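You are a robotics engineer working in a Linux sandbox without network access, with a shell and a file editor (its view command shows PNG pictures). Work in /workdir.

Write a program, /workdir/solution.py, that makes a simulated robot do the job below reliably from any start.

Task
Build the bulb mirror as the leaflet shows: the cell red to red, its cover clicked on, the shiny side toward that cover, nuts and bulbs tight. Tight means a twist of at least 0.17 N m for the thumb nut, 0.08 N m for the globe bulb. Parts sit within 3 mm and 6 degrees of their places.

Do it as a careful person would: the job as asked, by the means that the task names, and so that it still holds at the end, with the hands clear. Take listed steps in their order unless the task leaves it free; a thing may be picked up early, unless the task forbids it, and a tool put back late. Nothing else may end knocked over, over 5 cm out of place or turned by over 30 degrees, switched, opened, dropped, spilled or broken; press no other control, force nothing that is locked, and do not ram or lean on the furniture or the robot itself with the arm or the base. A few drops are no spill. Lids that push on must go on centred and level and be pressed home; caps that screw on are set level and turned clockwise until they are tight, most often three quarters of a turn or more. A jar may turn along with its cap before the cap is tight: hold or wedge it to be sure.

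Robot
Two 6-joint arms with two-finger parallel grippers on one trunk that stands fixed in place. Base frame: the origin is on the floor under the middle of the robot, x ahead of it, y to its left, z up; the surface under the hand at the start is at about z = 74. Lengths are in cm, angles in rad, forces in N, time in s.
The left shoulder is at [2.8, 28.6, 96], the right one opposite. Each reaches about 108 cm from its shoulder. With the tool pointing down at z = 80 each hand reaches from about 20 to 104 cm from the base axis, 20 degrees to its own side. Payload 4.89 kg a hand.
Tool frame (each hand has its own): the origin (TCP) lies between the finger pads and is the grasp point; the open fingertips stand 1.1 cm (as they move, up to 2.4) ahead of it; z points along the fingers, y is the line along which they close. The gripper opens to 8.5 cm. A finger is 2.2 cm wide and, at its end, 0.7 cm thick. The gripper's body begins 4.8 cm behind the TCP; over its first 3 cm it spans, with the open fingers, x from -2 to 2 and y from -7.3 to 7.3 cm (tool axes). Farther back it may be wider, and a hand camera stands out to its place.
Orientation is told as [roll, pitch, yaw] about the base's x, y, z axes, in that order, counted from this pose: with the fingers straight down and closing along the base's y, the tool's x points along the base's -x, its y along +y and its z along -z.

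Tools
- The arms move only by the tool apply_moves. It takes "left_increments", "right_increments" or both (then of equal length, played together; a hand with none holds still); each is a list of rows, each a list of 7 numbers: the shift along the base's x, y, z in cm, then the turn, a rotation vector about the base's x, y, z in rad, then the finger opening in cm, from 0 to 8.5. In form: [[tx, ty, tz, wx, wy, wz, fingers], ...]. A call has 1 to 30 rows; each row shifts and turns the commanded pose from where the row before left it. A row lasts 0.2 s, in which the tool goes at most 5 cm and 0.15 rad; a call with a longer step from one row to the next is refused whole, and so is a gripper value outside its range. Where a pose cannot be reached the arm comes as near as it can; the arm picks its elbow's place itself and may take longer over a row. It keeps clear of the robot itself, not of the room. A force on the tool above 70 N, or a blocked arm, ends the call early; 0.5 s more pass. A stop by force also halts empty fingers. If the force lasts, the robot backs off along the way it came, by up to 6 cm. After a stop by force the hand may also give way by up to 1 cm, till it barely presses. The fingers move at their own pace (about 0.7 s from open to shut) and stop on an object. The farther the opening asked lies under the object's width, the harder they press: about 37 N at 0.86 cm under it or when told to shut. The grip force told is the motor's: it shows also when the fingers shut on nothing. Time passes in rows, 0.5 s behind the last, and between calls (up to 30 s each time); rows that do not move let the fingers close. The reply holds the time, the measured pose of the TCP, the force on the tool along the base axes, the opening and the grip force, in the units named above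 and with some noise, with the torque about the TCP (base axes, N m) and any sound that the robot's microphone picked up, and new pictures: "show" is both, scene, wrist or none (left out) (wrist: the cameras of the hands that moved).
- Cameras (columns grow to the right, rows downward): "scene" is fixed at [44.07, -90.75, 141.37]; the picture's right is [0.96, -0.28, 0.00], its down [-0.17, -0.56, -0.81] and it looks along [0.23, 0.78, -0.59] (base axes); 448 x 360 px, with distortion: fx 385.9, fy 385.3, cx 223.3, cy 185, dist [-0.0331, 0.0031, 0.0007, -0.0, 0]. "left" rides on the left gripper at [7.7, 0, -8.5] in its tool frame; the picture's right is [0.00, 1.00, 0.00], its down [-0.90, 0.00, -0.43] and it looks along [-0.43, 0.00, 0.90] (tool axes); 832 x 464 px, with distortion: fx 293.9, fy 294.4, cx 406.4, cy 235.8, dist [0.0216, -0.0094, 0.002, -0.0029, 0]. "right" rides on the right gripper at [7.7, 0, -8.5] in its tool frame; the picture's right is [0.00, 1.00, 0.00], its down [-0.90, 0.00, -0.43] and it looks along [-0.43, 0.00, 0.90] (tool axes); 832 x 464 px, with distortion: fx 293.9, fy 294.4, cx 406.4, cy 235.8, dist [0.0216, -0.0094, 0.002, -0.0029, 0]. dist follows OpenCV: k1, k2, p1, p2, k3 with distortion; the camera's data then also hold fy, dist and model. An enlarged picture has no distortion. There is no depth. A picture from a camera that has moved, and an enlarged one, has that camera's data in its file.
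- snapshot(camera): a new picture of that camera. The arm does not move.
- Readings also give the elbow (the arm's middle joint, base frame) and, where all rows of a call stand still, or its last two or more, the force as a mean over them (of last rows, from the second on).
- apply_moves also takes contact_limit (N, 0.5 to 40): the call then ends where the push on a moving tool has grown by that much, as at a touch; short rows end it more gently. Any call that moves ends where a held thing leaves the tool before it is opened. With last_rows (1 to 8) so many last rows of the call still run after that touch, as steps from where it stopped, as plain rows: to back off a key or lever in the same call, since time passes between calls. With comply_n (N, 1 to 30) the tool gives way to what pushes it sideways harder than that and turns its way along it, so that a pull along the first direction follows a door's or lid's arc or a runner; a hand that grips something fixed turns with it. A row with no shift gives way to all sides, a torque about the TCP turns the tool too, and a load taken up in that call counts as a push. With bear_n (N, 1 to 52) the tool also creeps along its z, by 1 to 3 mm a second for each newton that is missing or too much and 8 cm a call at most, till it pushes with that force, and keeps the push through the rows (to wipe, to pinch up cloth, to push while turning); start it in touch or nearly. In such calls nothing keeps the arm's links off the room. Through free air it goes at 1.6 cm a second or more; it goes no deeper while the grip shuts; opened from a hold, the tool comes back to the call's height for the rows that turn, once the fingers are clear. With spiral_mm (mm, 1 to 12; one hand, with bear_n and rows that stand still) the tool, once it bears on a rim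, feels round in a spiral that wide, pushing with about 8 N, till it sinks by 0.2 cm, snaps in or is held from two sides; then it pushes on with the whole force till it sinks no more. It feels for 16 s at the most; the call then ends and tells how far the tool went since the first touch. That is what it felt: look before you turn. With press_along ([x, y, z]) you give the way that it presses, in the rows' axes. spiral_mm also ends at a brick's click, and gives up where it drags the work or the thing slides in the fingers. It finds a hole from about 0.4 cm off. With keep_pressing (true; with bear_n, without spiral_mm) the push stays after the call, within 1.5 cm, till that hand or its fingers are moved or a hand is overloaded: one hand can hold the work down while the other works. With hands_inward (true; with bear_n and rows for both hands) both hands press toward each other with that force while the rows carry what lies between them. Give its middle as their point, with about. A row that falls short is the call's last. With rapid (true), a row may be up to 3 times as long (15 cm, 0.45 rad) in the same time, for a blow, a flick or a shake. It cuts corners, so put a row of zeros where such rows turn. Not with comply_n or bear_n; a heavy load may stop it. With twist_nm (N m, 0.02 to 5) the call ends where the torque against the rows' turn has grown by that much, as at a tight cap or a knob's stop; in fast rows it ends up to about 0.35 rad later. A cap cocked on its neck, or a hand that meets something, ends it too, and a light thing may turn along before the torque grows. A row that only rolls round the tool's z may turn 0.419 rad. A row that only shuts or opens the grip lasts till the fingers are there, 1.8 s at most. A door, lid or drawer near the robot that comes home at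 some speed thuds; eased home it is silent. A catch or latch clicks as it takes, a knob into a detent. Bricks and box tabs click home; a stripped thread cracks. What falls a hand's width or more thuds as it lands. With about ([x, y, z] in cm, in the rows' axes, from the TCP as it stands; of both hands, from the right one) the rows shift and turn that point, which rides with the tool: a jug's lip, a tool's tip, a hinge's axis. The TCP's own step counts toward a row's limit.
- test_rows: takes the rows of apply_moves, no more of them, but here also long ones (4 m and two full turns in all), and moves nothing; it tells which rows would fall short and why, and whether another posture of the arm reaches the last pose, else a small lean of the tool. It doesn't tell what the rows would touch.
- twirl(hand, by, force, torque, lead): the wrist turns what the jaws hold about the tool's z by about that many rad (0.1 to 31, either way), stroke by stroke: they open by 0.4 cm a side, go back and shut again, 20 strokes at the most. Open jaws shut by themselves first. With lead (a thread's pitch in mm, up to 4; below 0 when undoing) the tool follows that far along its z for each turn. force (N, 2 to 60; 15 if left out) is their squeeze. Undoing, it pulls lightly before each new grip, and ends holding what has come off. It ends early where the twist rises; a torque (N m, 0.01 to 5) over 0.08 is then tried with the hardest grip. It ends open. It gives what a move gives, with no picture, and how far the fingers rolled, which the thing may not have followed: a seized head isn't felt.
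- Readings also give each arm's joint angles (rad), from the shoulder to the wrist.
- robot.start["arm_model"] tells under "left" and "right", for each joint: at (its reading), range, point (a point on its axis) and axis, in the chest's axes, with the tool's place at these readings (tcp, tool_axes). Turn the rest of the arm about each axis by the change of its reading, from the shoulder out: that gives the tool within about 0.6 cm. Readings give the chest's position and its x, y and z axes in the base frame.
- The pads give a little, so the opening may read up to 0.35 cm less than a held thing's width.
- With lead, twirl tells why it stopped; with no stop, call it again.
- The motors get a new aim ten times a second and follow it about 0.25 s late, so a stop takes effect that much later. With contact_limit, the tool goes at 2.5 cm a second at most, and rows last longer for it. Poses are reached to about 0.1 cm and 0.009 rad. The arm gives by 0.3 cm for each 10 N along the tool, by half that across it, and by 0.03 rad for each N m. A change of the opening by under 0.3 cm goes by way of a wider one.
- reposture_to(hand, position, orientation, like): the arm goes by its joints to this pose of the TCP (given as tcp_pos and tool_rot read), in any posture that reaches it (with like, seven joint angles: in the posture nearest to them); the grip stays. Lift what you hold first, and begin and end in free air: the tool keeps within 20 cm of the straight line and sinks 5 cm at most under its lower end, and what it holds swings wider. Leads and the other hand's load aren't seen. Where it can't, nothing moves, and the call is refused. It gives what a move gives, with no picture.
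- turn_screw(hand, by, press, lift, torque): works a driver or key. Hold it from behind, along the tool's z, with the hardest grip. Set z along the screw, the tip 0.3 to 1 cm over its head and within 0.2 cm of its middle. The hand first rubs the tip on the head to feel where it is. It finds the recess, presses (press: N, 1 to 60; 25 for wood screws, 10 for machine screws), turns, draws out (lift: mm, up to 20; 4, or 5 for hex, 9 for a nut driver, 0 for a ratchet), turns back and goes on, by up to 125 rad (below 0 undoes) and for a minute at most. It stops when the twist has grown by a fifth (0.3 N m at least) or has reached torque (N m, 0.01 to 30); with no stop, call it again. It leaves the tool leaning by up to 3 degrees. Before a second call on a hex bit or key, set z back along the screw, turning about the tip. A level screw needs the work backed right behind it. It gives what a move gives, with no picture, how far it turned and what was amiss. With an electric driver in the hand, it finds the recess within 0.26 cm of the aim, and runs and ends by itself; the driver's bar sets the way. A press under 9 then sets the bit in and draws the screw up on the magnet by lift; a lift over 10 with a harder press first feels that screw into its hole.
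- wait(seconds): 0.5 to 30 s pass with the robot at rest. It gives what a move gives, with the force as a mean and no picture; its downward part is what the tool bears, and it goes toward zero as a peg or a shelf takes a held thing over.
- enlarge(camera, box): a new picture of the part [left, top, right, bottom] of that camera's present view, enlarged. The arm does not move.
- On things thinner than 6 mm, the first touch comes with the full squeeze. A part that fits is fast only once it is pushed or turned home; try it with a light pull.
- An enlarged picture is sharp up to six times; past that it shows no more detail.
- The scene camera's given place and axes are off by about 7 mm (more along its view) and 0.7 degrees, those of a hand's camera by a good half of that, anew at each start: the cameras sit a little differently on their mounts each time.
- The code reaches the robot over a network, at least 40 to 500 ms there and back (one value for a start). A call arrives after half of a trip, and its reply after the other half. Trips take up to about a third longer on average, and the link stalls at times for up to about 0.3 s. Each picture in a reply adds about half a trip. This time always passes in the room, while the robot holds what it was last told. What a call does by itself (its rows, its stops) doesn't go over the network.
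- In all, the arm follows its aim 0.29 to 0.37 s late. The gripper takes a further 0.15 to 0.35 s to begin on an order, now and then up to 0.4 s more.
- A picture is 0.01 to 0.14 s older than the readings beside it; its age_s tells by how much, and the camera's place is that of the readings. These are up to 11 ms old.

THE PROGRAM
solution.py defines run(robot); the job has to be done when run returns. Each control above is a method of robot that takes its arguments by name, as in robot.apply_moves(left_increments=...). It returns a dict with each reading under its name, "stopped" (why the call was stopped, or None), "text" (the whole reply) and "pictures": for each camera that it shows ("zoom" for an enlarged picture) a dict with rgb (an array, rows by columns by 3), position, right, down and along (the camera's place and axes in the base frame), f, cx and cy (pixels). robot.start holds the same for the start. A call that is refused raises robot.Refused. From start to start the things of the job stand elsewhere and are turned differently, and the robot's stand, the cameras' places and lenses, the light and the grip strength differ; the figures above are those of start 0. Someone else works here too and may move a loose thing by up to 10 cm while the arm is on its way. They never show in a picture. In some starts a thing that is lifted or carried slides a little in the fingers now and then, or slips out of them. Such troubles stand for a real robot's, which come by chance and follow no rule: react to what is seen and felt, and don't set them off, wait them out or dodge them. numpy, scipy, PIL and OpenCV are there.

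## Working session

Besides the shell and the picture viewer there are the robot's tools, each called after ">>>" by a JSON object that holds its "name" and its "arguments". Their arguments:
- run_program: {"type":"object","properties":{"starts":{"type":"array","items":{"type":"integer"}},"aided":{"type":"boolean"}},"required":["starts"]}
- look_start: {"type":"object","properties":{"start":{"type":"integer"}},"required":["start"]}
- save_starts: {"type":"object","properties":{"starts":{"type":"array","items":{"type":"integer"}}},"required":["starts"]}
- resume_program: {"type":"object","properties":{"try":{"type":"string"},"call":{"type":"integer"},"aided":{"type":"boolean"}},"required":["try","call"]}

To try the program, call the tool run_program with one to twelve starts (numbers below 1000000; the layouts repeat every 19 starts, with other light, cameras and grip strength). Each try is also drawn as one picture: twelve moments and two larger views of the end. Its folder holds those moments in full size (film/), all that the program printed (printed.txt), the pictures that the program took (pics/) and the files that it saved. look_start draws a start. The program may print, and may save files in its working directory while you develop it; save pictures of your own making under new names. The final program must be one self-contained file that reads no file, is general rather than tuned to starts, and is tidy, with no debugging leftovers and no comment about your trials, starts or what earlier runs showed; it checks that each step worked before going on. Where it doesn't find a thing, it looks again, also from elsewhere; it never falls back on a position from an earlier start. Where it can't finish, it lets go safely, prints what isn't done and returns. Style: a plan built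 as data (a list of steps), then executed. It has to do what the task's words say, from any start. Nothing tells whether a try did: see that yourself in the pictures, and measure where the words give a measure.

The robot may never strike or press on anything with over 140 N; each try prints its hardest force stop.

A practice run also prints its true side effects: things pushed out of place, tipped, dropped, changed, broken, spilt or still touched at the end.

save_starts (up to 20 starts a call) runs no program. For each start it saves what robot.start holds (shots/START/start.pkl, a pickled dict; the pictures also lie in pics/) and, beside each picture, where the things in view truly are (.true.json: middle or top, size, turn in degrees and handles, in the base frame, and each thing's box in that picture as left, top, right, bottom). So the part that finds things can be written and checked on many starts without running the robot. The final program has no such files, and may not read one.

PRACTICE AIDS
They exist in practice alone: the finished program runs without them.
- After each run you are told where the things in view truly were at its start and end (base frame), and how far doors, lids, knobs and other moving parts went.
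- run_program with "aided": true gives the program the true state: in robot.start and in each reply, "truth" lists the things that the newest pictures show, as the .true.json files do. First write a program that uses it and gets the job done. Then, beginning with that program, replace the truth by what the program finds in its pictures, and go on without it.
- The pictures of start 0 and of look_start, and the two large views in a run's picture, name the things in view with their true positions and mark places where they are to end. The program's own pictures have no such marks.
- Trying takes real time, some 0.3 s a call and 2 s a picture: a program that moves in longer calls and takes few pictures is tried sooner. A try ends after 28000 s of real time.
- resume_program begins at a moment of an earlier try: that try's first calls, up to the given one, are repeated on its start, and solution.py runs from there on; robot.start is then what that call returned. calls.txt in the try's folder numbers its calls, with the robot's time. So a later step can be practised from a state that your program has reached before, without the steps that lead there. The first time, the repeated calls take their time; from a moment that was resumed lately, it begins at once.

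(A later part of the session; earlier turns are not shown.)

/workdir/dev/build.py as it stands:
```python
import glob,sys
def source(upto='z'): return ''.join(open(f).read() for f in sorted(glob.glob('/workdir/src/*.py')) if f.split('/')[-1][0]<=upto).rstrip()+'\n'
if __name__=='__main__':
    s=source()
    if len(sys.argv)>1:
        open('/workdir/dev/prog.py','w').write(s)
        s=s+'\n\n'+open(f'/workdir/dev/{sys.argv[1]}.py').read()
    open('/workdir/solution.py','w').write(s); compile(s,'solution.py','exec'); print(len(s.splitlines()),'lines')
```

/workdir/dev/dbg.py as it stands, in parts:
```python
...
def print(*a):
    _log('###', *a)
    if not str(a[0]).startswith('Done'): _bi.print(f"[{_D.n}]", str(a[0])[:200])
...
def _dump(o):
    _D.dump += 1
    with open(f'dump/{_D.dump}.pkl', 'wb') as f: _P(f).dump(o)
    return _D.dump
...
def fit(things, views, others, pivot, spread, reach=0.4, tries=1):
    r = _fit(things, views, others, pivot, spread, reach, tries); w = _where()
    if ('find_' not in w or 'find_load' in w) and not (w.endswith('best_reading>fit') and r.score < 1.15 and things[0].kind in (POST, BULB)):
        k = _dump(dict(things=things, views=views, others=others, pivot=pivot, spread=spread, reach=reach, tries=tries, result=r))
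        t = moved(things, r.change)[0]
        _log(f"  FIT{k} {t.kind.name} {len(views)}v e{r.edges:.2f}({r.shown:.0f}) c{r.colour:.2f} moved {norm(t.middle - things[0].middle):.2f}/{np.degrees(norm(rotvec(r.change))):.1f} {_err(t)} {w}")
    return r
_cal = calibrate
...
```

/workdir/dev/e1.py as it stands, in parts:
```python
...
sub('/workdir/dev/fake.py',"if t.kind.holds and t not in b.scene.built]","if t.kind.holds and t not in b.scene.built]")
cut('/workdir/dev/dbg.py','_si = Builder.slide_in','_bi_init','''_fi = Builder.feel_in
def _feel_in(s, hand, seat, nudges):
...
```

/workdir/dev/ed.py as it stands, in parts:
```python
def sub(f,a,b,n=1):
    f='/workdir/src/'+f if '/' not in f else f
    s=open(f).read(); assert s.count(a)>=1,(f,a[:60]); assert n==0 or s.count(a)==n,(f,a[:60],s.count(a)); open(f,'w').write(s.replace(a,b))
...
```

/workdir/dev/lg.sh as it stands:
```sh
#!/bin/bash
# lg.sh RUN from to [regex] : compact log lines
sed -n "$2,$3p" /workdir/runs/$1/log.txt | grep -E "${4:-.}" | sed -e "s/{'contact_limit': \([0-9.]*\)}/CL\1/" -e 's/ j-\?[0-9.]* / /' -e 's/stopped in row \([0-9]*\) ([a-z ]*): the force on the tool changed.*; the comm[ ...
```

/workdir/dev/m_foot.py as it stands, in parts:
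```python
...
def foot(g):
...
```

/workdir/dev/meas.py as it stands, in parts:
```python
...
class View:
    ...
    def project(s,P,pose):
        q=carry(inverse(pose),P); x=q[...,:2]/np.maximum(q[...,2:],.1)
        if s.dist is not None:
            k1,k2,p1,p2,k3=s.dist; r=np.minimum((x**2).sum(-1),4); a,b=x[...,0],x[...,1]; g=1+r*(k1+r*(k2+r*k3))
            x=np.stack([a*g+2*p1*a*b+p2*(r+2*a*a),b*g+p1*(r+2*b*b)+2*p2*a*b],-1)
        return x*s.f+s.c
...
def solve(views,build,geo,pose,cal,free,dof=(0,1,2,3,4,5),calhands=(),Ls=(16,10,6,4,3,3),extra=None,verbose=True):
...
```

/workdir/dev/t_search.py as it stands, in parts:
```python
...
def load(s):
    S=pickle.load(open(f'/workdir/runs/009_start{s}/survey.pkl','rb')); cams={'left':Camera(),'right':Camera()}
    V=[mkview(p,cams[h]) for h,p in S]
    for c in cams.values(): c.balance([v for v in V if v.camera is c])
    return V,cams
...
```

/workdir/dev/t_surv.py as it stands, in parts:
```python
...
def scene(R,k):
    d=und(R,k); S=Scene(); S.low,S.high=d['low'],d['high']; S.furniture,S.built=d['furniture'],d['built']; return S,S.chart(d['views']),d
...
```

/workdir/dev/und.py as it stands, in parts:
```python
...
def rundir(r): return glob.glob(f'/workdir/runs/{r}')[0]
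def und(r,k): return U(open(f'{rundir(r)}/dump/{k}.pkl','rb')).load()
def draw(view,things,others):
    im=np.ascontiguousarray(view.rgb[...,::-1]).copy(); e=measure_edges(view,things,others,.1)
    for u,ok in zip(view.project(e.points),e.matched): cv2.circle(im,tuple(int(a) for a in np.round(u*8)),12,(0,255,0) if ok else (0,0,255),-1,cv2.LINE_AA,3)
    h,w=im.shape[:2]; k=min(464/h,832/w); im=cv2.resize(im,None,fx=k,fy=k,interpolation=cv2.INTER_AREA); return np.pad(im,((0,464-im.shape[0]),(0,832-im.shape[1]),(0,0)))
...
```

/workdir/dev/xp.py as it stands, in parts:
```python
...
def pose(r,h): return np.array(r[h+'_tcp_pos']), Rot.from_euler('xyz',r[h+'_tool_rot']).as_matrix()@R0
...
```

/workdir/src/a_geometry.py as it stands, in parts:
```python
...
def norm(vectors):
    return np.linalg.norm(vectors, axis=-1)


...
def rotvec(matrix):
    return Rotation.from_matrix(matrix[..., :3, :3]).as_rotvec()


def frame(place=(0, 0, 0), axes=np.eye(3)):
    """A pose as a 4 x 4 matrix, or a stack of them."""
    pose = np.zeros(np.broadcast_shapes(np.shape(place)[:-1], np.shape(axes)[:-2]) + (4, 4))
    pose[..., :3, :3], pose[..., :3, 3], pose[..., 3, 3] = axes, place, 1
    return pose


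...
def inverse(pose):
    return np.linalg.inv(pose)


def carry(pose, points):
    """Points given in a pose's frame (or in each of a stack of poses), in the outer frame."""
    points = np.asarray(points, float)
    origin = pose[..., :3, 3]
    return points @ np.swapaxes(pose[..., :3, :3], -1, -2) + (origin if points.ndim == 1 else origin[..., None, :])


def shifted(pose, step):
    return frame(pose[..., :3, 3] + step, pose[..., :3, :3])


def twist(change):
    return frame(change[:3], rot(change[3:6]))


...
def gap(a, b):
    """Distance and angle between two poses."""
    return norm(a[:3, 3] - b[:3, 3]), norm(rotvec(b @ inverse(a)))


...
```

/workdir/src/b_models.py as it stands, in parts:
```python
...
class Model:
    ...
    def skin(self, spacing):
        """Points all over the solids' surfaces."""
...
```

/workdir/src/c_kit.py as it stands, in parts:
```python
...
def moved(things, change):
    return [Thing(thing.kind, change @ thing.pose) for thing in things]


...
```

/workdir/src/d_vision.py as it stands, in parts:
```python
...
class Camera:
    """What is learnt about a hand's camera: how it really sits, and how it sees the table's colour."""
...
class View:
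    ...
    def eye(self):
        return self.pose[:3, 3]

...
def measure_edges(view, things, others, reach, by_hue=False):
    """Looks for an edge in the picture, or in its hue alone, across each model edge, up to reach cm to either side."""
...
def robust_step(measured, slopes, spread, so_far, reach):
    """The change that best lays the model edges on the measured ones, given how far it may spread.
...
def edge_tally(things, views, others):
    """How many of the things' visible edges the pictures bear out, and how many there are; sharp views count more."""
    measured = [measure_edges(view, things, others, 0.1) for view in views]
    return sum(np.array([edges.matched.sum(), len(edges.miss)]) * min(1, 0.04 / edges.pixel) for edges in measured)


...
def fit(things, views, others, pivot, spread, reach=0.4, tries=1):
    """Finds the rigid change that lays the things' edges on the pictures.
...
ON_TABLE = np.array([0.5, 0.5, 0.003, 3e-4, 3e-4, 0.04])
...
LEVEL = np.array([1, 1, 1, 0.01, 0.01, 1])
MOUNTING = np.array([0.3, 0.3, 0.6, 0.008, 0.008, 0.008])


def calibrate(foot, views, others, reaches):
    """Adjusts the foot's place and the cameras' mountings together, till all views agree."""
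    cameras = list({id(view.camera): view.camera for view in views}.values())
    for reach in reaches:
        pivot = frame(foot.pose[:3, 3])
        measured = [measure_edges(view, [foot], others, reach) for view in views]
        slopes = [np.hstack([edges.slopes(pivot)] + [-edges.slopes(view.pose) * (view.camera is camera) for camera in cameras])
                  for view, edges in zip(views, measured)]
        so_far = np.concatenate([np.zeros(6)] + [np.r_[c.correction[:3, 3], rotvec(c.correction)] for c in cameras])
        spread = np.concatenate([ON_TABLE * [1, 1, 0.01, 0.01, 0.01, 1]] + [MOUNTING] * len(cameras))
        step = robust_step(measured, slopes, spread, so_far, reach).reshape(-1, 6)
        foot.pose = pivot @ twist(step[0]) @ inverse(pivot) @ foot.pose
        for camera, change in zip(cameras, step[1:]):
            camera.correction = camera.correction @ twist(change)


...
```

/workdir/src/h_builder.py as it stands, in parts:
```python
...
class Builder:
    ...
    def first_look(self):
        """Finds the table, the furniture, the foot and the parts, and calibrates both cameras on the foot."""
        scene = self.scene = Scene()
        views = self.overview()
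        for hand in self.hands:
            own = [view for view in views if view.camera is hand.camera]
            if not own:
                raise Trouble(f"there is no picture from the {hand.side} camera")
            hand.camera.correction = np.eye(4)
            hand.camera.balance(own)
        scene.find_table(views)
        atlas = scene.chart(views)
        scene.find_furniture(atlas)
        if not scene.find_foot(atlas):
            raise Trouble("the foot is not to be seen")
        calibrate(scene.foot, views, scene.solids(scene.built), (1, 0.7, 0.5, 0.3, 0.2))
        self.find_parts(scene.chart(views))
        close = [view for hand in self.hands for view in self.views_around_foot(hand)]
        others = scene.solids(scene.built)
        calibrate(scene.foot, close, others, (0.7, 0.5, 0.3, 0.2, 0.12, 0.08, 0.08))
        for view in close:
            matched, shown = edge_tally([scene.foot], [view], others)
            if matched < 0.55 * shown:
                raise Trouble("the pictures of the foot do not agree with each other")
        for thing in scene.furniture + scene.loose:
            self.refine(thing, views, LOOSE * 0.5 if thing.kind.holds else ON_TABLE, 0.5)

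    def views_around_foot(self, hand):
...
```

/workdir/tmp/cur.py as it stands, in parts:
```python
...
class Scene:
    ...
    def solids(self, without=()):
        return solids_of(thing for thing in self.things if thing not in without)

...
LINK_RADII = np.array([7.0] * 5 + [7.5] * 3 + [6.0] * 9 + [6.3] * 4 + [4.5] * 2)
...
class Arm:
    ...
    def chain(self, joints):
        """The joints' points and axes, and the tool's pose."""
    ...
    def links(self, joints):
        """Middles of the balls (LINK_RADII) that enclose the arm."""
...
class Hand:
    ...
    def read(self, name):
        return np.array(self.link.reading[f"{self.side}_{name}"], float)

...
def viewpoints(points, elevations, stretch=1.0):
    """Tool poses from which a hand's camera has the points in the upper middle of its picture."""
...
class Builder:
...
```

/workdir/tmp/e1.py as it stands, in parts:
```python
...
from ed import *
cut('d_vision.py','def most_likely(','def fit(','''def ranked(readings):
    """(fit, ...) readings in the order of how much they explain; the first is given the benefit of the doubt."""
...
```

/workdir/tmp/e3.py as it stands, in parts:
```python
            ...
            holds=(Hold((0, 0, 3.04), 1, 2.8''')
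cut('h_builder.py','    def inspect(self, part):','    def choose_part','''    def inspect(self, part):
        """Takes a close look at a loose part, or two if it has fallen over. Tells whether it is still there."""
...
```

```bash
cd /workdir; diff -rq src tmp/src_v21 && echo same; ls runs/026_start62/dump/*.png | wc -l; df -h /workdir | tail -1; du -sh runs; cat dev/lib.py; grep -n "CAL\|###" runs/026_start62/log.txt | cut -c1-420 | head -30
```

```text
same
303
/dev/vda        252G  6.3G   75G   8% /
4.8G	runs
import sys,json,pickle,time,glob,os; sys.path.insert(0,'/workdir/dev')
import build; open(f'/workdir/tmp/cur{os.getpid()}','w').write(build.source()); os.replace(f'/workdir/tmp/cur{os.getpid()}','/workdir/tmp/cur.py'); sys.path.insert(0,'/workdir/tmp')
from cur import *
np.set_printoptions(precision=2,suppress=True,linewidth=200)
def truth(s):
    T={}
    for c in ['scene','left','right']:
        for t in json.load(open(f'/workdir/shots/{s%19}/pics/000_{c}.true.json'))['things']: T[(t['name'],tuple(t['centre']))]=t
    return list(T.values())
MOUNT0=frame([7.68,0,-8.48],np.array([[0,1,0],[-.9023,0,-.4311],[-.4311,0,.9023]]).T)
def mkview(pic,cam,w=8.5):
    v=View(pic,cam,None); v.robot=Solids([(gripper_model(w),v.told@inverse(MOUNT0))]); return v
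def overlay(view,groups,others=None):
    im=np.ascontiguousarray(view.rgb[...,::-1]).copy(); allt=[t for g in groups for t in g]+list(others or [])
    for g in groups:
        e=measure_edges(view,g,solids_of([t for t in allt if t not in g]),.1)
        for u,ok in zip(view.project(e.points),e.matched): cv2.circle(im,tuple(int(a) for a in np.round(u*8)),8,(0,255,0) if ok else (0,0,255),-1,cv2.LINE_AA,3)
    return im
def sheet(ims,out,cols=2,w=832):
    ims=[cv2.resize(i,(w,int(w*464/832)),interpolation=cv2.INTER_AREA) for i in ims]
    while len(ims)%cols: ims.append(ims[0]*0)
    cv2.imwrite(out,np.vstack([np.hstack(ims[i:i+cols]) for i in range(0,len(ims),cols)]))
def yaw(p): return np.degrees(np.arctan2(p[1,0],p[0,0]))
17:  CAL1 at [55.65  5.6  82.15] yaw -94.6 tilt 0.0 TRUE d[0.95 0.2  0.05] yaw -95.0 tilt 0 [(array([ 0.16,  0.33, -0.63]), array([-0.81,  0.05,  0.01])), (array([-0.12, -0.35,  0.5 ]), array([-0.86, -0.71,  0.73]))] [0.46 0.86 0.5  0.96 1.   0.78 0.88 0.61]
64:  CAL3 at [56.04  5.64 82.15] yaw -92.6 tilt 0.0 TRUE d[0.56 0.16 0.05] yaw -95.0 tilt 0 [(array([-0.36, -0.14,  0.6 ]), array([-1.23,  2.15, -2.74])), (array([-0.75,  0.25,  0.48]), array([-0.78,  1.67, -1.21]))] [0.38 0.22 0.22 0.2  0.99 0.98 0.32 0.3  0.23 0.23 0.32 0.32 0.19 0.38 0.44 1.   0.98 0.21 0.26]
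65:### At the first look: the pictures of the foot do not agree with each other.
82:  CAL4 at [56.61  5.55 82.15] yaw -94.9 tilt 0.0 TRUE d[-0.01  0.25  0.05] yaw -95.0 tilt 0 [(array([0.23, 0.13, 0.73]), array([-1.16,  0.24,  0.66])), (array([-0.26,  0.23, -1.01]), array([1.47, 0.97, 3.07]))] [0.99 0.3   nan 0.79  nan 0.93 0.47 0.92]
125:  CAL6 at [56.57  5.84 82.15] yaw -94.5 tilt 0.0 TRUE d[ 0.03 -0.04  0.05] yaw -95.0 tilt 0 [(array([0.44, 0.3 , 0.78]), array([-1.03,  0.51,  0.28])), (array([-0.11,  1.22, -0.  ]), array([3.97, 1.07, 1.99]))] [0.98 0.99 1.   0.98 0.99 0.96 1.   1.   1.   0.99 0.17 0.35 0.21 0.53 0.13 0.21 0.36 0.3  0.25]
126:### At the first look: the pictures of the foot do not agree with each other.
143:  CAL7 at [56.05  5.54 82.15] yaw -94.6 tilt 0.0 TRUE d[0.55 0.26 0.05] yaw -95.0 tilt 0 [(array([-0.2 ,  0.12,  0.65]), array([-1.04,  0.56,  0.7 ])), (array([0.21, 0.08, 0.63]), array([-0.57, -0.75,  0.74]))] [0.88 0.85 0.96 0.94 0.96 0.99 0.5  0.95]
190:  CAL9 at [56.55  5.77 82.15] yaw -94.8 tilt 0.0 TRUE d[0.05 0.03 0.05] yaw -95.0 tilt 0 [(array([0.44, 0.24, 0.77]), array([-1.17,  0.25,  0.61])), (array([0.2 , 0.43, 0.89]), array([-1.02, -1.11,  1.02]))] [0.48 0.73 1.   0.99 0.99 0.97 1.   0.98 0.33 0.5  0.47 0.97 0.49 0.99 0.93 0.82 0.9  0.91 0.75]
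191:### At the first look: the pictures of the foot do not agree with each other.
208:  CAL10 at [56.61  4.97 82.15] yaw -94.5 tilt 0.0 TRUE d[-0.01  0.83  0.05] yaw -95.0 tilt 0 [(array([ 0.28, -0.36,  0.52]), array([-0.79,  0.07,  0.41])), (array([ 0.41, -0.07,  0.28]), array([ 0.17,  1.22, -0.83]))] [ nan 0.42  nan 0.35  nan 0.91  nan 0.9 ]
252:  CAL12 at [56.71  5.25 82.15] yaw -95.5 tilt 0.0 TRUE d[-0.11  0.55  0.05] yaw -95.0 tilt 0 [(array([-0.22,  1.  ,  0.33]), array([2.03, 1.65, 0.06])), (array([ 0.47, -0.31,  0.68]), array([-1.1 ,  0.29, -1.09]))] [0.55 0.78 0.39 0.45 0.16 0.32 0.2  0.56 0.34 0.31 0.09 0.09 0.19 0.22 0.4  0.08 0.35 0.26 0.51]
253:### At the first look: the pictures of the foot do not agree with each other.
270:  CAL13 at [56.48  6.05 82.15] yaw -94.7 tilt 0.0 TRUE d[ 0.12 -0.25  0.05] yaw -95.0 tilt 0 [(array([0.28, 0.04, 0.66]), array([-1.21,  0.74,  0.7 ])), (array([ 0.31, -0.18,  0.6 ]), array([-1.6 , -0.88,  0.59]))] [0.93 0.78 1.   0.64  nan 0.91 0.91 0.95]
316:  CAL15 at [56.59  5.85 82.15] yaw -94.5 tilt 0.0 TRUE d[ 0.01 -0.05  0.05] yaw -95.0 tilt 0 [(array([0.44, 0.26, 0.79]), array([-1.12,  0.52,  0.34])), (array([0.01, 0.57, 0.91]), array([-0.79, -0.36,  0.5 ]))] [1.   0.99 1.   0.99 1.   0.96 1.   0.97 0.98 0.99 0.98 1.   0.98 0.99 0.94 0.99 0.98 0.98 0.99]
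357:### At the cell, red end to the red plate: the fingers met something on the way to the cell.
411:### Done: the cell, red end to the red plate.
469:### Done: the cover.
524:### Done: the first post, groove inward.
576:### Done: the second post, groove inward.
661:### Done: the panel, shiny side to the cover.
710:### Done: the light bar.
789:### The nut stopped 1.0 cm short of its seat.
888:### Done: the first nut.
1042:### Done: the second nut.
1132:### Done: the middle bulb.
1224:### Done: the second bulb.
1323:### Done: the third bulb.
```

```bash
cd /workdir; grep -n "###" runs/026_start56/log.txt | head -5; dev/lg.sh 026_start56 150 200 . 220 | tail -32; cat dev/t_vant.py
```

```text
143:### Done: the cell, red end to the red plate.
150:### At the cover: the right arm was stopped on its way.
153:### At the cover: the right arm was stopped on its way.
156:### At the cover: the right arm was stopped on its way.
159:### At the cover: the right arm was stopped on its way.
### At the cover: the right arm was stopped on its way.
85 t209 r 4r  [32.84,-47.41,95.86] e1.98/0.233 F[0.1,1.1,-0.2] M[-0.03,0.04,0.0] w8.5/0.1 vantage>travel>follow  
86 t210 r 0r {'seconds': 1} [32.84,-47.42,95.86] e1.98/0.233 F[0.1,-0.3,0.2] M[0.03,0.0,-0.02] w8.5/0.1 vantage>travel>follow  
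### At the cover: the right arm was stopped on its way.
87 t212 r 4r  [32.84,-47.42,95.86] e1.98/0.233 F[0.3,-0.3,-0.2] M[-0.01,0.0,-0.02] w8.5/0.2 vantage>travel>follow  
88 t214 r 0r {'seconds': 1} [32.84,-47.42,95.86] e1.98/0.233 F[0.1,0.5,-0.3] M[0.02,0.02,0.01] w8.5/0.0 vantage>travel>follow  
### At the cover: the right arm was stopped on its way.
89 t215 r 4r  [32.84,-47.42,95.86] e1.98/0.233 F[0.0,-0.5,-0.2] M[0.0,-0.01,0.0] w8.5/0.0 vantage>travel>follow  
90 t217 r 0r {'seconds': 1} [32.84,-47.41,95.85] e1.98/0.233 F[0.7,-1.1,-0.4] M[0.0,-0.02,-0.04] w8.5/0.0 vantage>travel>follow  
### At the cover: the right arm was stopped on its way.
91 t218 r 4r  [32.84,-47.42,95.86] e1.98/0.233 F[-0.2,0.1,0.6] M[0.05,0.01,0.02] w8.5/0.0 vantage>travel>follow  
92 t220 r 0r {'seconds': 1} [32.84,-47.42,95.86] e1.98/0.233 F[0.7,0.2,-0.9] M[0.04,0.01,0.02] w8.5/0.0 vantage>travel>follow  
### At the cover: the right arm was stopped on its way.
93 t222 r 4r  [32.84,-47.42,95.86] e1.98/0.234 F[-0.6,0.6,0.0] M[0.03,0.01,0.0] w8.5/0.1 vantage>travel>follow  
94 t223 r 0r {'seconds': 1} [32.84,-47.41,95.86] e1.98/0.233 F[0.4,-0.5,0.0] M[-0.01,0.01,0.0] w8.5/0.0 vantage>travel>follow  
### At the cover: the right arm was stopped on its way.
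95 t225 r 4r  [32.84,-47.42,95.86] e1.98/0.233 F[-0.5,0.0,0.4] M[0.02,-0.01,-0.01] w8.5/0.1 vantage>travel>follow  
96 t226 r 0r {'seconds': 1} [32.84,-47.42,95.86] e1.98/0.233 F[-0.1,-1.1,-0.4] M[0.02,-0.02,0.01] w8.5/0.2 vantage>travel>follow  
### At the cover: the right arm was stopped on its way.
97 t228 r 4r  [32.84,-47.42,95.86] e1.98/0.234 F[0.1,0.0,0.6] M[-0.01,-0.01,0.02] w8.5/0.1 vantage>travel>follow  
98 t229 r 0r {'seconds': 1} [32.84,-47.41,95.86] e1.98/0.232 F[-0.5,0.5,0.1] M[0.01,-0.01,-0.01] w8.5/0.1 vantage>travel>follow  
### At the cover: the right arm was stopped on its way.
### Stopped: the cover did not succeed. Not done: the cover; the first post,groove inward; the second post,groove inward; the panel,shiny side to the cover; the light bar; the first nut; the second nut; the middle bulb; 
99 t233 l 15r  [47.88,41.78,108.07] e0.26/0.003 F[1.5,-0.8,-0.1] M[-0.01,0.02,0.03] w8.52/0.0 park>leave>follow  
100 t238 r 16r  [47.97,-41.91,107.95] e0.11/0.008 F[-0.3,-0.5,-0.2] M[-0.05,-0.02,0.02] w8.5/0.0 park>leave>follow  
from t_bulb import *
class Rb:
    Refused=Exception
    start=pickle.load(open('/workdir/shots/3/start.pkl','rb'))
def builder(R,k,poses,widths):
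    d=und(R,k); b=Builder(Rb); S=b.scene; S.low,S.high=d['low'],d['high']; T=d['things']; i=[t.kind for t in T].index(FOOT)
    S.furniture=T[:i]; rest=T[i:]; S.built=[t for t in rest if t.kind is FOOT or any(s.kind is t.kind and offset(t.kind,t.pose,T[i].pose@s.seat)[0]<.3 for s in PLAN)]; S.loose=[t for t in rest if t not in S.built]
    for h,p,w in zip(b.hands,poses,widths):
        b.link.reading[h.side+'_tcp_pos']=p[:3,3]; b.link.reading[h.side+'_tool_rot']=Rotation.from_matrix(p[:3,:3]@DOWN).as_euler('xyz'); b.link.reading[h.side+'_grip_width']=w; h.aim=p
    return b,d['part']
if __name__=='__main__':
    b,part=builder(R,111,[l.told@inverse(MOUNT0),r.told@inverse(MOUNT0)],[2.76,8.5]); hand,w=b.hands
    part.pose=frame(hand.aim[:3,3]+[-.2,.2,-4.4]); hand.load=part; hand.held=inverse(hand.aim)@part.pose; step=PLAN[8]
    def travel(h,p): print('go',p[:3,3],lean(p))
    b.travel=travel; way=b.way
    def way2(h,p):
        o=way(h,p); v=h.view_from(p); print('way',p[:3,3],o is not None,len(visible_edges(v,[part],b.scene.solids([part]))[0]),np.degrees(angle_between(v.eye-part.middle,EZ)).round()); return o
    b.way=way2; kn=cur.knowledge; L=[]
    def k2(view,things,others,spread):
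        o=kn(view,things,others,spread); L.append((view.eye,things[0].kind.name,o,len(visible_edges(view,things,others)[0]))); return o
    cur.knowledge=k2
    b.vantage(w,np.vstack([part.skin(),b.scene.around(step)]),[([part],LOOSE),(b.scene.built,FOOT_SLID)],A[:1],sweep=shifted(hand.aim,np.linspace(0,-3.2,3)[:,None]*EZ))
    P=[x for x in L if x[1]=='bulb']; F=[x for x in L if x[1]=='foot']; ld=lambda m:np.linalg.slogdet(np.eye(6)+m)[1]
    for p,f in list(zip(P,F))[1:]: print(p[0],p[3],f[3],round(ld(P[0][2]+p[2])-ld(P[0][2]),1),round(ld(F[0][2]+f[2])-ld(F[0][2]),1))
```

```bash
cd /workdir; sed -n 143,152p runs/026_start56/log.txt | cut -c1-260; sed -n 80,90p runs/026_start56/calls.txt | cut -c1-700; grep -n "###" runs/026_start54/log.txt | grep -v Done; python - <<'E'
import pickle
s=pickle.load(open('runs/026_start56/dump/start.pkl','rb'))
print(s['arm_model']['right']); print(s.keys()); print(s['text'][:1500])
E
```

```text
### Done: the cell, red end to the red plate.
80 t193 r 3r  [62.06, -7.39, 84.55] e0.04/0.000 F[-0.7, -0.6, 0.8] M[0.04, -0.03, 0.0] w8.5/0.0 j-1.367 inspect>vantage>grip  
81 t199 r 24r  [52.04, -40.66, 86.85] e0.31/0.002 F[0.7, -0.6, -0.6] M[0.02, -0.01, 0.0] w8.5/0.1 j-2.644 vantage>travel>follow  
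82 r enlarge [341, 136, 479, 255] choose_part>inspect>look
  FIT42 cover 1v e0.78(176) c0.90 moved 0.11/1.2 at [ 47.9  -33.54  75.31] yaw 81.9 tilt 0.2 TRUE d[ 0.   -0.06 -0.11] yaw -98.0 tilt 0 inspect>best_reading>fit
83 t206 r 25r  [32.85, -47.43, 95.83] e1.99/0.233 F[-0.1, 0.2, -0.2] M[-0.01, 0.01, -0.01] w8.5/0.1 j-2.365 vantage>travel>follow  
84 t207 r 0r {'seconds': 1} [32.84, -47.41, 95.86] e1.98/0.233 F[0.0, 0.8, 0.5] M[-0.01, -0.02, 0.0] w8.5/0.1 j-2.365 vantage>travel>follow  
### At the cover: the right arm was stopped on its way.
85 t209 r 4r  [32.84, -47.41, 95.86] e1.98/0.233 F[0.1, 1.1, -0.2] M[-0.03, 0.04, 0.0] w8.5/0.1 j-2.365 vantage>travel>follow  
86 t210 r 0r {'seconds': 1} [32.84, -47.42, 95.86] e1.98/0.233 F[0.1, -0.3, 0.2] M[0.03, 0.0, -0.02] w8.5/0.1 j-2.365 vantage>travel>follow  
80 193.1 s apply_moves
81 199.3 s apply_moves
82 199.4 s enlarge
83 205.7 s apply_moves
84 207.3 s wait
85 208.8 s apply_moves
86 210.4 s wait
87 212.0 s apply_moves
88 213.6 s wait
89 215.2 s apply_moves
90 216.8 s wait
708:### At the middle bulb: the right arm was stopped on its way.
{'at': [-0.01798, 0.11903, 0.0, 1.59907, 1.7181, 1.5708, -0.01833], 'range': [[-2.96706, 2.96706], [-1.65806, 1.95477], [0.0, 0.0], [0.03491, 2.86234], [-1.15192, 4.76475], [-2.96706, 2.96706], [-3.05433, 3.05433]], 'point': [[6.0, -42.0, 0.0], [6.25, -28.2, 0.0], [6.25, -28.2, 0.0], [11.06, -41.39, 42.2], [49.83, -42.09, 36.45], [50.06, -29.39, 36.45], [60.06, -29.57, 26.45]], 'axis': [[0.0, 0.0, 1.0], [0.018, 0.9998, 0.0], [0.0, 0.0, 0.0], [0.018, 0.9998, 0.0], [-0.018, -0.9998, 0.0], [-0.9998, 0.018, 0.0], [0.0, -0.0001, -1.0]], 'slides': [False, False, False, False, False, False, False], 'tcp': [60.06, -29.57, 12.24], 'tool_axes': [[-1.0, -0.0003, 0.0], [-0.0003, 1.0, -0.0001], [0.0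, -0.0001, -1.0]]}
dict_keys(['stopped', 'text', 'time_s', 'left_tcp_pos', 'left_tool_rot', 'left_force', 'left_moment', 'left_grip_width', 'left_finger_force', 'left_joint angles', 'left_elbow', 'right_tcp_pos', 'right_tool_rot', 'right_force', 'right_moment', 'right_grip_width', 'right_finger_force', 'right_joint angles', 'right_elbow', 'chest position', 'chest axes', 'truth', 'pictures', 'arm_model'])
time_s: 0.0
left_tcp_pos: [54.44, 13.43, 100.61]
left_tool_rot: [0.0, 0.0, 0.0]
left_force: [0.7, -0.2, -0.3]
left_moment: [-0.01, 0.0, 0.0]
left_grip_width: 8.52
left_finger_force: 0.2
left_joint angles: [0.293, 0.182, 0.0, 1.728, 1.909, 1.571, 0.293]
left_elbow: [13.13, 39.17, 137.62]
right_tcp_pos: [60.08, -29.55, 108.26]
right_tool_rot: [0.0, 0.0, 0.0]
right_force: [-1.2, -0.4, 1.0]
right_moment: [-0.02, 0.02, -0.01]
right_grip_width: 8.51
right_finger_force: 0.1
right_joint angles: [-0.017, 0.119, 0.0, 1.599, 1.717, 1.571, -0.017]
right_elbow: [11.01, -41.11, 138.27]
chest position: [0.01, 0.01, 95.99]
chest axes: [[1.0, 0.0004, 0.0], [-0.0004, 1.0, 0.0], [0.0, 0.0, 1.0]]
```

```bash
cd /workdir/dev; export OMP_NUM_THREADS=1 OPENBLAS_NUM_THREADS=1; cat > t_56.py <<'E'
from und import *
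R='026_start56'
class Rb:
    Refused=Exception
    start=pickle.load(open(f'{rundir(R)}/dump/start.pkl','rb'))
b=Builder(Rb); h=b.hands[1]
d=und(R,42); part=moved(d['things'],d['result'].change)[0]
for P in (d['things'][0],part):
  poses=np.vstack([viewpoints(P.skin(),(38,55),s) for s in (1,1.35,.75,1.7)])
  k=np.argsort(norm(poses[:,:3,3]-[32.84,-47.42,95.86]))[:2]
  for p in poses[k]:
    j,s=h.arm.solve(p[None]); print(p[:3,3],p[:3,2],j,s); 
p=poses[k[0]]; j,s=h.arm.solve(p[None])
print(h.arm.chain(j)[0]); print(np.c_[h.arm.links(j)[0],LINK_RADII])
E
python t_56.py; sed -n 703,709p ../runs/026_start54/log.txt | cut -c1-200
```

```text
[ 30.94 -47.79  96.25] [ 0.45  0.38 -0.81] [[-1.53 -0.88  2.53  1.23  1.09 -2.33]] [0.13]
[ 36.84 -52.75  96.25] [ 0.29  0.51 -0.81] [[-1.19 -0.35  2.34  1.57  1.09 -2.34]] [0.32]
[ 30.89 -47.81  96.36] [ 0.45  0.38 -0.81] [[-1.53 -0.88  2.53  1.23  1.09 -2.34]] [0.13]
[ 36.8  -52.76  96.36] [ 0.29  0.51 -0.81] [[-1.19 -0.36  2.34  1.56  1.09 -2.34]] [0.32]
[[[  6.03 -41.99  95.99]
  [ 19.82 -41.48  95.99]
  [  5.52  -9.24 123.08]
  [  6.96 -48.29 120.02]
  [ 19.65 -47.83 120.02]
  [ 24.49 -53.18 107.85]]]
[[ 19.56 -34.94 101.41   7.  ]
 [ 19.3  -28.39 106.83   7.  ]
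 [ 19.03 -21.85 112.25   7.  ]
 [ 18.77 -15.31 117.66   7.  ]
 [ 18.51  -8.76 123.08   7.  ]
 [ 20.51  -8.69 123.08   7.5 ]
 [ 13.51  -8.95 123.08   7.5 ]
 [  6.52  -9.2  123.08   7.5 ]
 [  5.68 -13.58 122.74   6.  ]
 [  5.84 -17.92 122.4    6.  ]
 [  6.   -22.26 122.06   6.  ]
 [  6.16 -26.6  121.72   6.  ]
 [  6.32 -30.94 121.38   6.  ]
 [  6.48 -35.28 121.04   6.  ]
 [  6.64 -39.62 120.7    6.  ]
 [  6.8  -43.95 120.36   6.  ]
 [  6.96 -48.29 120.02   6.  ]
 [ 13.31 -48.06 120.02   6.3 ]
 [ 19.65 -47.83 120.02   6.3 ]
 [ 19.87 -52.35 117.9    6.3 ]
 [ 20.08 -56.87 115.77   6.3 ]
 [ 22.11 -55.17 112.13   4.5 ]
 [ 24.14 -53.47 108.49   4.5 ]]
444 t1013 l 13r  [57.29, 10.29, 97.73] e0.17/0.004 F[-0.2, 0.0, -0.2] M[-0.01, 0.01, 0.0] w2.78/15.4 j-0.033 carry_over>travel>follow  
445 l enlarge [329, 238, 468, 358] insert>measure_load>look
446 t1016 r 3r  [47.81, -42.51, 107.96] e0.09/0.010 F[-0.3, -0.4, 0.0] M[0.01, 0.0, 0.0] w8.51/0.1 j-2.402 measure_load>vantage>grip  
447 t1022 r 13r  [65.39, -2.13, 117.28] e0.94/0.006 F[0.6, 0.0, 0.1] M[0.01, -0.03, -0.02] w8.51/0.1 j-1.82 vantage>travel>follow  
448 t1024 r 0r {'seconds': 1} [65.4, -2.16, 117.28] e0.92/0.005 F[-0.7, -0.2, -0.5] M[-0.01, -0.02, 0.0] w8.51/0.0 j-1.82 vantage>travel>follow  
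### At the middle bulb: the right arm was stopped on its way.
449 t1025 l 3r  [57.16, 10.23, 97.42] e0.19/0.004 F[0.4, -0.5, 0.4] M[-0.01, -0.02, 0.0] w2.78/15.8 j-0.031 carry_over>travel>follow  
```

View /workdir/runs/026_start56/film.png

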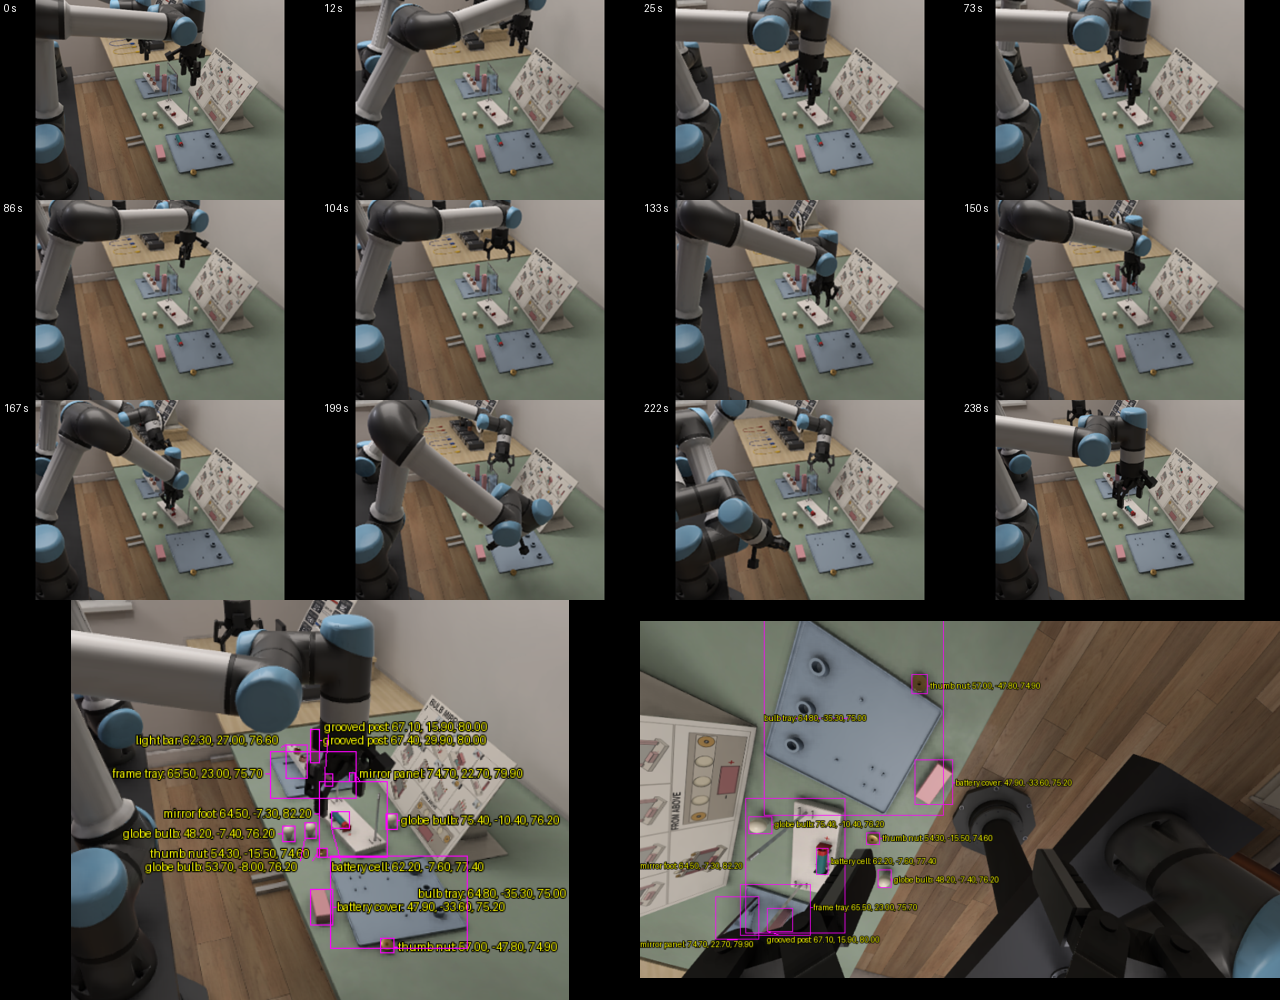

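```bash
cd /workdir/dev; export OMP_NUM_THREADS=1 OPENBLAS_NUM_THREADS=1; cat > t_cal0.py <<'E'
from und import *
d=und('026_start62',1); F=d['things'][0]; ims=[]
for v in d['views']:
    im=draw(v,[F],d['others']); c=v.project(F.middle).astype(int); c=np.clip(c,[130,100],[832-130,464-100])
    ims.append(cv2.resize(im[c[1]-100:c[1]+100,c[0]-130:c[0]+130],None,fx=1.6,fy=1.6,interpolation=cv2.INTER_CUBIC))
cv2.imwrite('/workdir/tmp/a.png',np.vstack([np.hstack(ims[:4]),np.hstack(ims[4:])]))
E
python t_cal0.py; cd ../runs; grep -c CAL 02[0-6]*/log.txt | tr '\n' ' '; ls -d 0*/dump | wc -l
```

```text
021_start63/log.txt:0 022_start13/log.txt:2 022_start2/log.txt:2 022_start20/log.txt:2 022_start7/log.txt:2 023_start13/log.txt:2 023_start2/log.txt:2 023_start20/log.txt:2 023_start7/log.txt:2 024_start13/log.txt:2 024_start20/log.txt:2 024_start7/log.txt:2 025_start20/log.txt:2 025_start45/log.txt:2 025_start47/log.txt:2 025_start48/log.txt:2 025_start49/log.txt:2 025_start50/log.txt:2 025_start51/log.txt:2 025_start7/log.txt:2 026_start52/log.txt:2 026_start53/log.txt:2 026_start54/log.txt:2 026_start55/log.txt:2 026_start56/log.txt:2 026_start57/log.txt:2 026_start58/log.txt:2 026_start59/log.txt:2 026_start60/log.txt:2 026_start61/log.txt:2 026_start62/log.txt:10 026_start66/log.txt:2 64
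```

View /workdir/tmp/a.png

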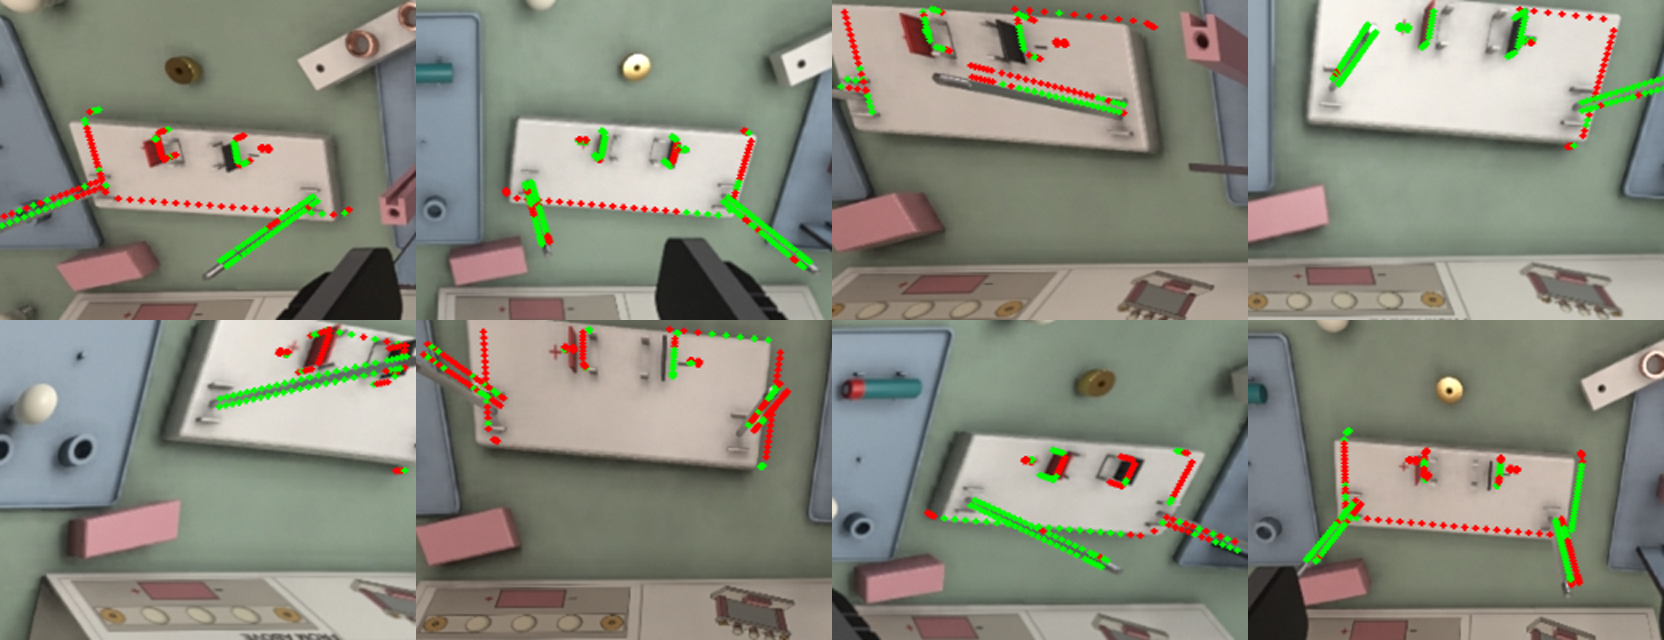

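```bash
cd /workdir/dev; export OMP_NUM_THREADS=1 OPENBLAS_NUM_THREADS=1; cat ed.py; cat > t_cal.py <<'E'
from und import *
import re
cv2.setNumThreads(1)
def old_cal(foot, views, others, reaches):
    cameras = list({id(view.camera): view.camera for view in views}.values())
    for reach in reaches:
        pivot = frame(foot.pose[:3, 3])
        measured = [measure_edges(view, [foot], others, reach) if reach<1.5 else lock(foot,view,others) for view in views]
        slopes = [np.hstack([edges.slopes(pivot)] + [-edges.slopes(view.pose) * (view.camera is camera) for camera in cameras])
                  for view, edges in zip(views, measured)]
        so_far = np.concatenate([np.zeros(6)] + [np.r_[c.correction[:3, 3], rotvec(c.correction)] for c in cameras])
        spread = np.concatenate([ON_TABLE * [1, 1, 0.01, 0.01, 0.01, 1]] + [MOUNTING] * len(cameras))
        step = robust_step(measured, slopes, spread, so_far, reach).reshape(-1, 6)
        foot.pose = pivot @ twist(step[0]) @ inverse(pivot) @ foot.pose
        for camera, change in zip(cameras, step[1:]):
            camera.correction = camera.correction @ twist(change)
ADRIFT=np.array([.6,.6,.5,.01,.01,.015])
def lock(foot,view,others):
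    result = fit([foot], [view], others, frame(foot.middle), ADRIFT, 1.0, 8)
    edges = measure_edges(view, moved([foot], result.change), others, 0.1)
    edges.found &= result.edges > 0.7
    edges.miss += ((edges.points - carry(inverse(result.change), edges.points)) * edges.out).sum(1)
    return edges
def case(R,k1,k2,seed,amp,mode):
    a,b=und(R,k1),und(R,k2); rng=np.random.default_rng(seed)
    cams={s:Camera(np.eye(4),v.camera.table_tone) for v in a['views'] for s in [v.side]}; dl={s:twist(rng.normal(size=6)*amp*np.array([.25,.25,.4,.006,.006,.006])) for s in ('left','right')}
    for v in a['views']+b['views']: v.camera=cams[v.side]; v.told=v.told@dl[v.side]
    F=a['things'][0]
    if amp: F.pose=fit([F],a['views'],a['others'],F.pose,ON_TABLE,.9).change@F.pose
    t0=time.process_time()
    if mode=='cur':
        calibrate(F,a['views'],a['others'],*ARG[0]); p=F.pose; calibrate(F,b['views'],b['others'],*ARG[1])
    else:
        old_cal(F,a['views'],a['others'],{'old':(1,.7,.5,.3,.2),'new':(2,.3,.2),'new2':(2,.3,.2)}[mode]); p=F.pose
        old_cal(F,b['views'],b['others'],{'old':(.7,.5,.3,.2,.12,.08,.08),'new':(.7,.5,.3,.2,.12,.08,.08),'new2':(2,.3,.2,.12,.08,.08)}[mode])
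    return gap(p,F.pose)[0],min(np.nan_to_num(np.divide(*edge_tally([F],[v],b['others'])),nan=1) for v in b['views']),time.process_time()-t0
if __name__=='__main__':
  np.seterr(all='ignore')
  for R in sys.argv[4:]:
    ks=re.findall(r'CAL(\d+)',open(f'{rundir(R)}/log.txt').read())
    for k1,k2 in zip(ks[::2],ks[1::2]):
        print(R,k1,' | '.join(' '.join('%.2f/%.2f'%case(R,k1,k2,int(R.split('t')[-1])*10+s,float(sys.argv[2]),m)[:2] for s in range(int(sys.argv[3]))) for m in sys.argv[1].split(',')),flush=True)
E
time python t_cal.py old,new,new2 0 1 026_start62
```

```text
def sub(f,a,b,n=1):
    f='/workdir/src/'+f if '/' not in f else f
    s=open(f).read(); assert s.count(a)>=1,(f,a[:60]); assert n==0 or s.count(a)==n,(f,a[:60],s.count(a)); open(f,'w').write(s.replace(a,b))
def cut(f,a,z,b):
    f='/workdir/src/'+f if '/' not in f else f
    s=open(f).read(); i=s.index(a); j=s.index(z,i) if z else len(s); open(f,'w').write(s[:i]+b+s[j:])
026_start62 1 0.39/0.19 | 0.49/0.18 | 0.62/0.92
026_start62 4 0.29/0.13 | 0.24/0.07 | 0.65/0.92
026_start62 7 0.56/0.33 | 0.57/0.49 | 0.62/0.93
026_start62 10 0.30/0.08 | 0.25/0.17 | 0.66/0.84
026_start62 13 0.23/0.94 | 0.39/0.94 | 0.39/0.94
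real	0m29.845s
user	0m29.178s
sys	0m0.607s
```

```bash
cd /workdir/dev; export OMP_NUM_THREADS=1 OPENBLAS_NUM_THREADS=1; (python t_cal.py old,new2 1 3 026_start5{2,3,4,5,6,7} 025_start4{5,7,8} > ../tmp/c1.txt &  python t_cal.py old,new2 1 3 026_start{58,59,60,61,66} 025_start{49,50,51,7} > ../tmp/c2.txt; wait); cat ../tmp/c1.txt ../tmp/c2.txt
```

```text
026_start52 1 0.36/0.94 0.68/0.87 0.59/0.15 | 0.35/0.94 0.21/0.94 0.43/0.94
026_start53 1 0.14/0.94 0.30/0.94 0.38/0.94 | 0.13/0.94 0.32/0.94 0.38/0.94
026_start54 1 0.62/0.92 0.17/0.41 0.41/0.93 | 0.32/0.92 0.40/0.92 0.28/0.93
026_start55 1 0.17/0.94 0.08/0.94 0.37/0.94 | 0.12/0.94 0.09/0.94 0.41/0.94
026_start56 1 0.26/0.94 0.60/0.50 0.27/0.94 | 0.26/0.94 0.62/0.94 0.27/0.94
026_start57 1 0.79/0.42 0.62/0.86 0.47/0.86 | 0.30/0.86 0.78/0.86 0.37/0.86
025_start45 1 0.44/0.95 0.24/0.95 0.09/0.95 | 0.44/0.95 0.24/0.95 0.11/0.95
025_start47 1 0.34/0.92 0.42/0.33 0.40/0.34 | 0.11/0.92 0.71/0.92 0.71/0.92
025_start48 1 0.29/0.93 0.22/0.93 0.30/0.94 | 0.28/0.94 0.10/0.93 0.21/0.94
026_start58 1 0.40/0.92 0.50/0.92 0.24/0.92 | 0.40/0.92 0.51/0.92 0.24/0.92
026_start59 1 0.39/0.96 0.27/0.96 0.25/0.96 | 0.39/0.96 0.27/0.96 0.25/0.96
026_start60 1 0.15/0.35 0.35/0.94 0.46/0.94 | 0.09/0.94 0.30/0.94 0.65/0.94
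026_start61 1 0.10/0.91 0.16/0.91 0.08/0.91 | 0.11/0.91 0.17/0.91 0.09/0.91
026_start66 1 0.45/0.16 0.10/0.96 0.15/0.96 | 0.35/0.96 0.11/0.96 0.18/0.96
025_start49 1 0.31/0.92 0.09/0.92 0.25/0.92 | 0.10/0.92 0.09/0.92 0.19/0.92
025_start50 1 0.28/0.92 0.23/0.92 0.49/0.92 | 0.29/0.92 0.23/0.92 0.50/0.92
025_start51 1 0.53/0.96 0.39/0.28 0.66/0.20 | 0.52/0.96 0.51/0.97 0.67/0.96
025_start7 1 0.12/0.95 0.09/0.95 0.39/0.95 | 0.12/0.95 0.09/0.95 0.39/0.95
```

```bash
cd /workdir/dev; export OMP_NUM_THREADS=1 OPENBLAS_NUM_THREADS=1; python - <<'E'
from ed import *
sub('d_vision.py','''MOUNTING = np.array([0.3, 0.3, 0.6, 0.008, 0.008, 0.008])


def calibrate(foot, views, others, reaches):
''','''ADRIFT = np.array([0.6, 0.6, 0.5, 0.01, 0.01, 0.015])
MOUNTING = np.array([0.3, 0.3, 0.6, 0.008, 0.008, 0.008])


def far_edges(view, thing, others):
    """A thing's edges, measured where one view alone shows it, and told from where it is thought to be."""
    result = fit([thing], [view], others, frame(thing.middle), ADRIFT, 1.0, 8)
    edges = measure_edges(view, moved([thing], result.change), others, 0.1)
    edges.found &= result.edges > 0.7
    edges.miss += ((edges.points - carry(inverse(result.change), edges.points)) * edges.out).sum(1)
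    return edges


def calibrate(foot, views, others):
''')
sub('d_vision.py','''    for reach in reaches:
        pivot = frame(foot.pose[:3, 3])
        measured = [measure_edges(view, [foot], others, reach) for view in views]
''','''    for reach in (2, 0.3, 0.2, 0.12, 0.08, 0.08):
        pivot = frame(foot.pose[:3, 3])
        measured = [measure_edges(view, [foot], others, reach) if reach < 1 else far_edges(view, foot, others) for view in views]
''')
sub('h_builder.py','''scene.solids(scene.built), (1, 0.7, 0.5, 0.3, 0.2))''','''scene.solids(scene.built))''')
sub('h_builder.py','''        others = scene.solids(scene.built)
        calibrate(scene.foot, close, others, (0.7, 0.5, 0.3, 0.2, 0.12, 0.08, 0.08))
''','''        others, before = scene.solids(scene.built), scene.foot.pose
        calibrate(scene.foot, close, others)
''')
sub('h_builder.py','''        for thing in scene.furniture + scene.loose:
            self.refine''','''        for thing in scene.furniture + scene.loose:
            thing.pose = shifted(thing.pose, (scene.foot.pose - before)[:3, 3])
            self.refine''')
sub('/workdir/dev/dbg.py','''def calibrate(foot, views, others, reaches):
    k = _dump(dict(things=[foot], views=views, others=others)); _cal(foot, views, others, reaches)''','''def calibrate(foot, views, others):
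    k = _dump(dict(things=[foot], views=views, others=others)); _cal(foot, views, others)''')
sub('/workdir/dev/dbg.py',"if ('find_' not in w or 'find_load' in w) and","if ('find_' not in w or 'find_load' in w) and 'far_edges' not in w and")
sub('/workdir/dev/t_cal.py',",*ARG[0]","");sub('/workdir/dev/t_cal.py',",*ARG[1]","")
E
grep -n "calibrate" fake.py t_*.py | grep -v t_cal | cut -c1-160; python t_cal.py cur 0 1 026_start62; python t_cal.py cur 1.5 2 026_start5{2,4,6,7} 025_start{47,51}; dev=1; grep -n "###" ../runs/026_start60/log.txt | grep -v Done;  grep -n "###" ../runs/026_start57/log.txt | grep -v Done
```

```text
fake.py:70:    cur.fit=lambda *a,**k:Fit(np.eye(4),100,100,1); cur.edge_tally=lambda *a:(100,100); cur.calibrate=lambda *a:None; Camera.balance=lambda *a:None
t_post.py:6:        S.find_table(V); A=S.chart(V); S.find_furniture(A); S.find_foot(A); calibrate(S.foot,V,S.solids(S.built),(1,.7,.5,.3,.2,.2)); A=S.chart(V); 
t_scene.py:5:    calibrate(S.foot,V,S.solids(S.built),(1,.7,.5,.3,.2,.2)); A=S.chart(V); S.find_furniture(A); t3=time.time()
026_start62 1 0.59/0.92
026_start62 4 0.63/0.92
026_start62 7 0.62/0.93
026_start62 10 0.69/0.84
026_start62 13 0.38/0.94
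026_start52 1 0.39/0.94 0.16/0.94
026_start54 1 0.33/0.93 0.68/0.93
026_start56 1 0.27/0.94 0.78/0.94
026_start57 1 0.45/0.86 0.97/0.86
025_start47 1 0.10/0.92 0.84/0.92
025_start51 1 0.61/0.96 0.58/0.96
174:### At the cover: the fingers did not close on the cover as they should.
179:### The cover is looked for anew.
998:### At the second bulb: the foot was not where it had been.
1000:### The bulb is looked for anew.
253:### The post stopped 14.7 cm short of its seat.
293:### The post stopped 14.7 cm short of its seat.
398:### At the panel, shiny side to the cover: the panel is not where it was.
689:### At the second nut: the nut is not in the fingers any more.
```

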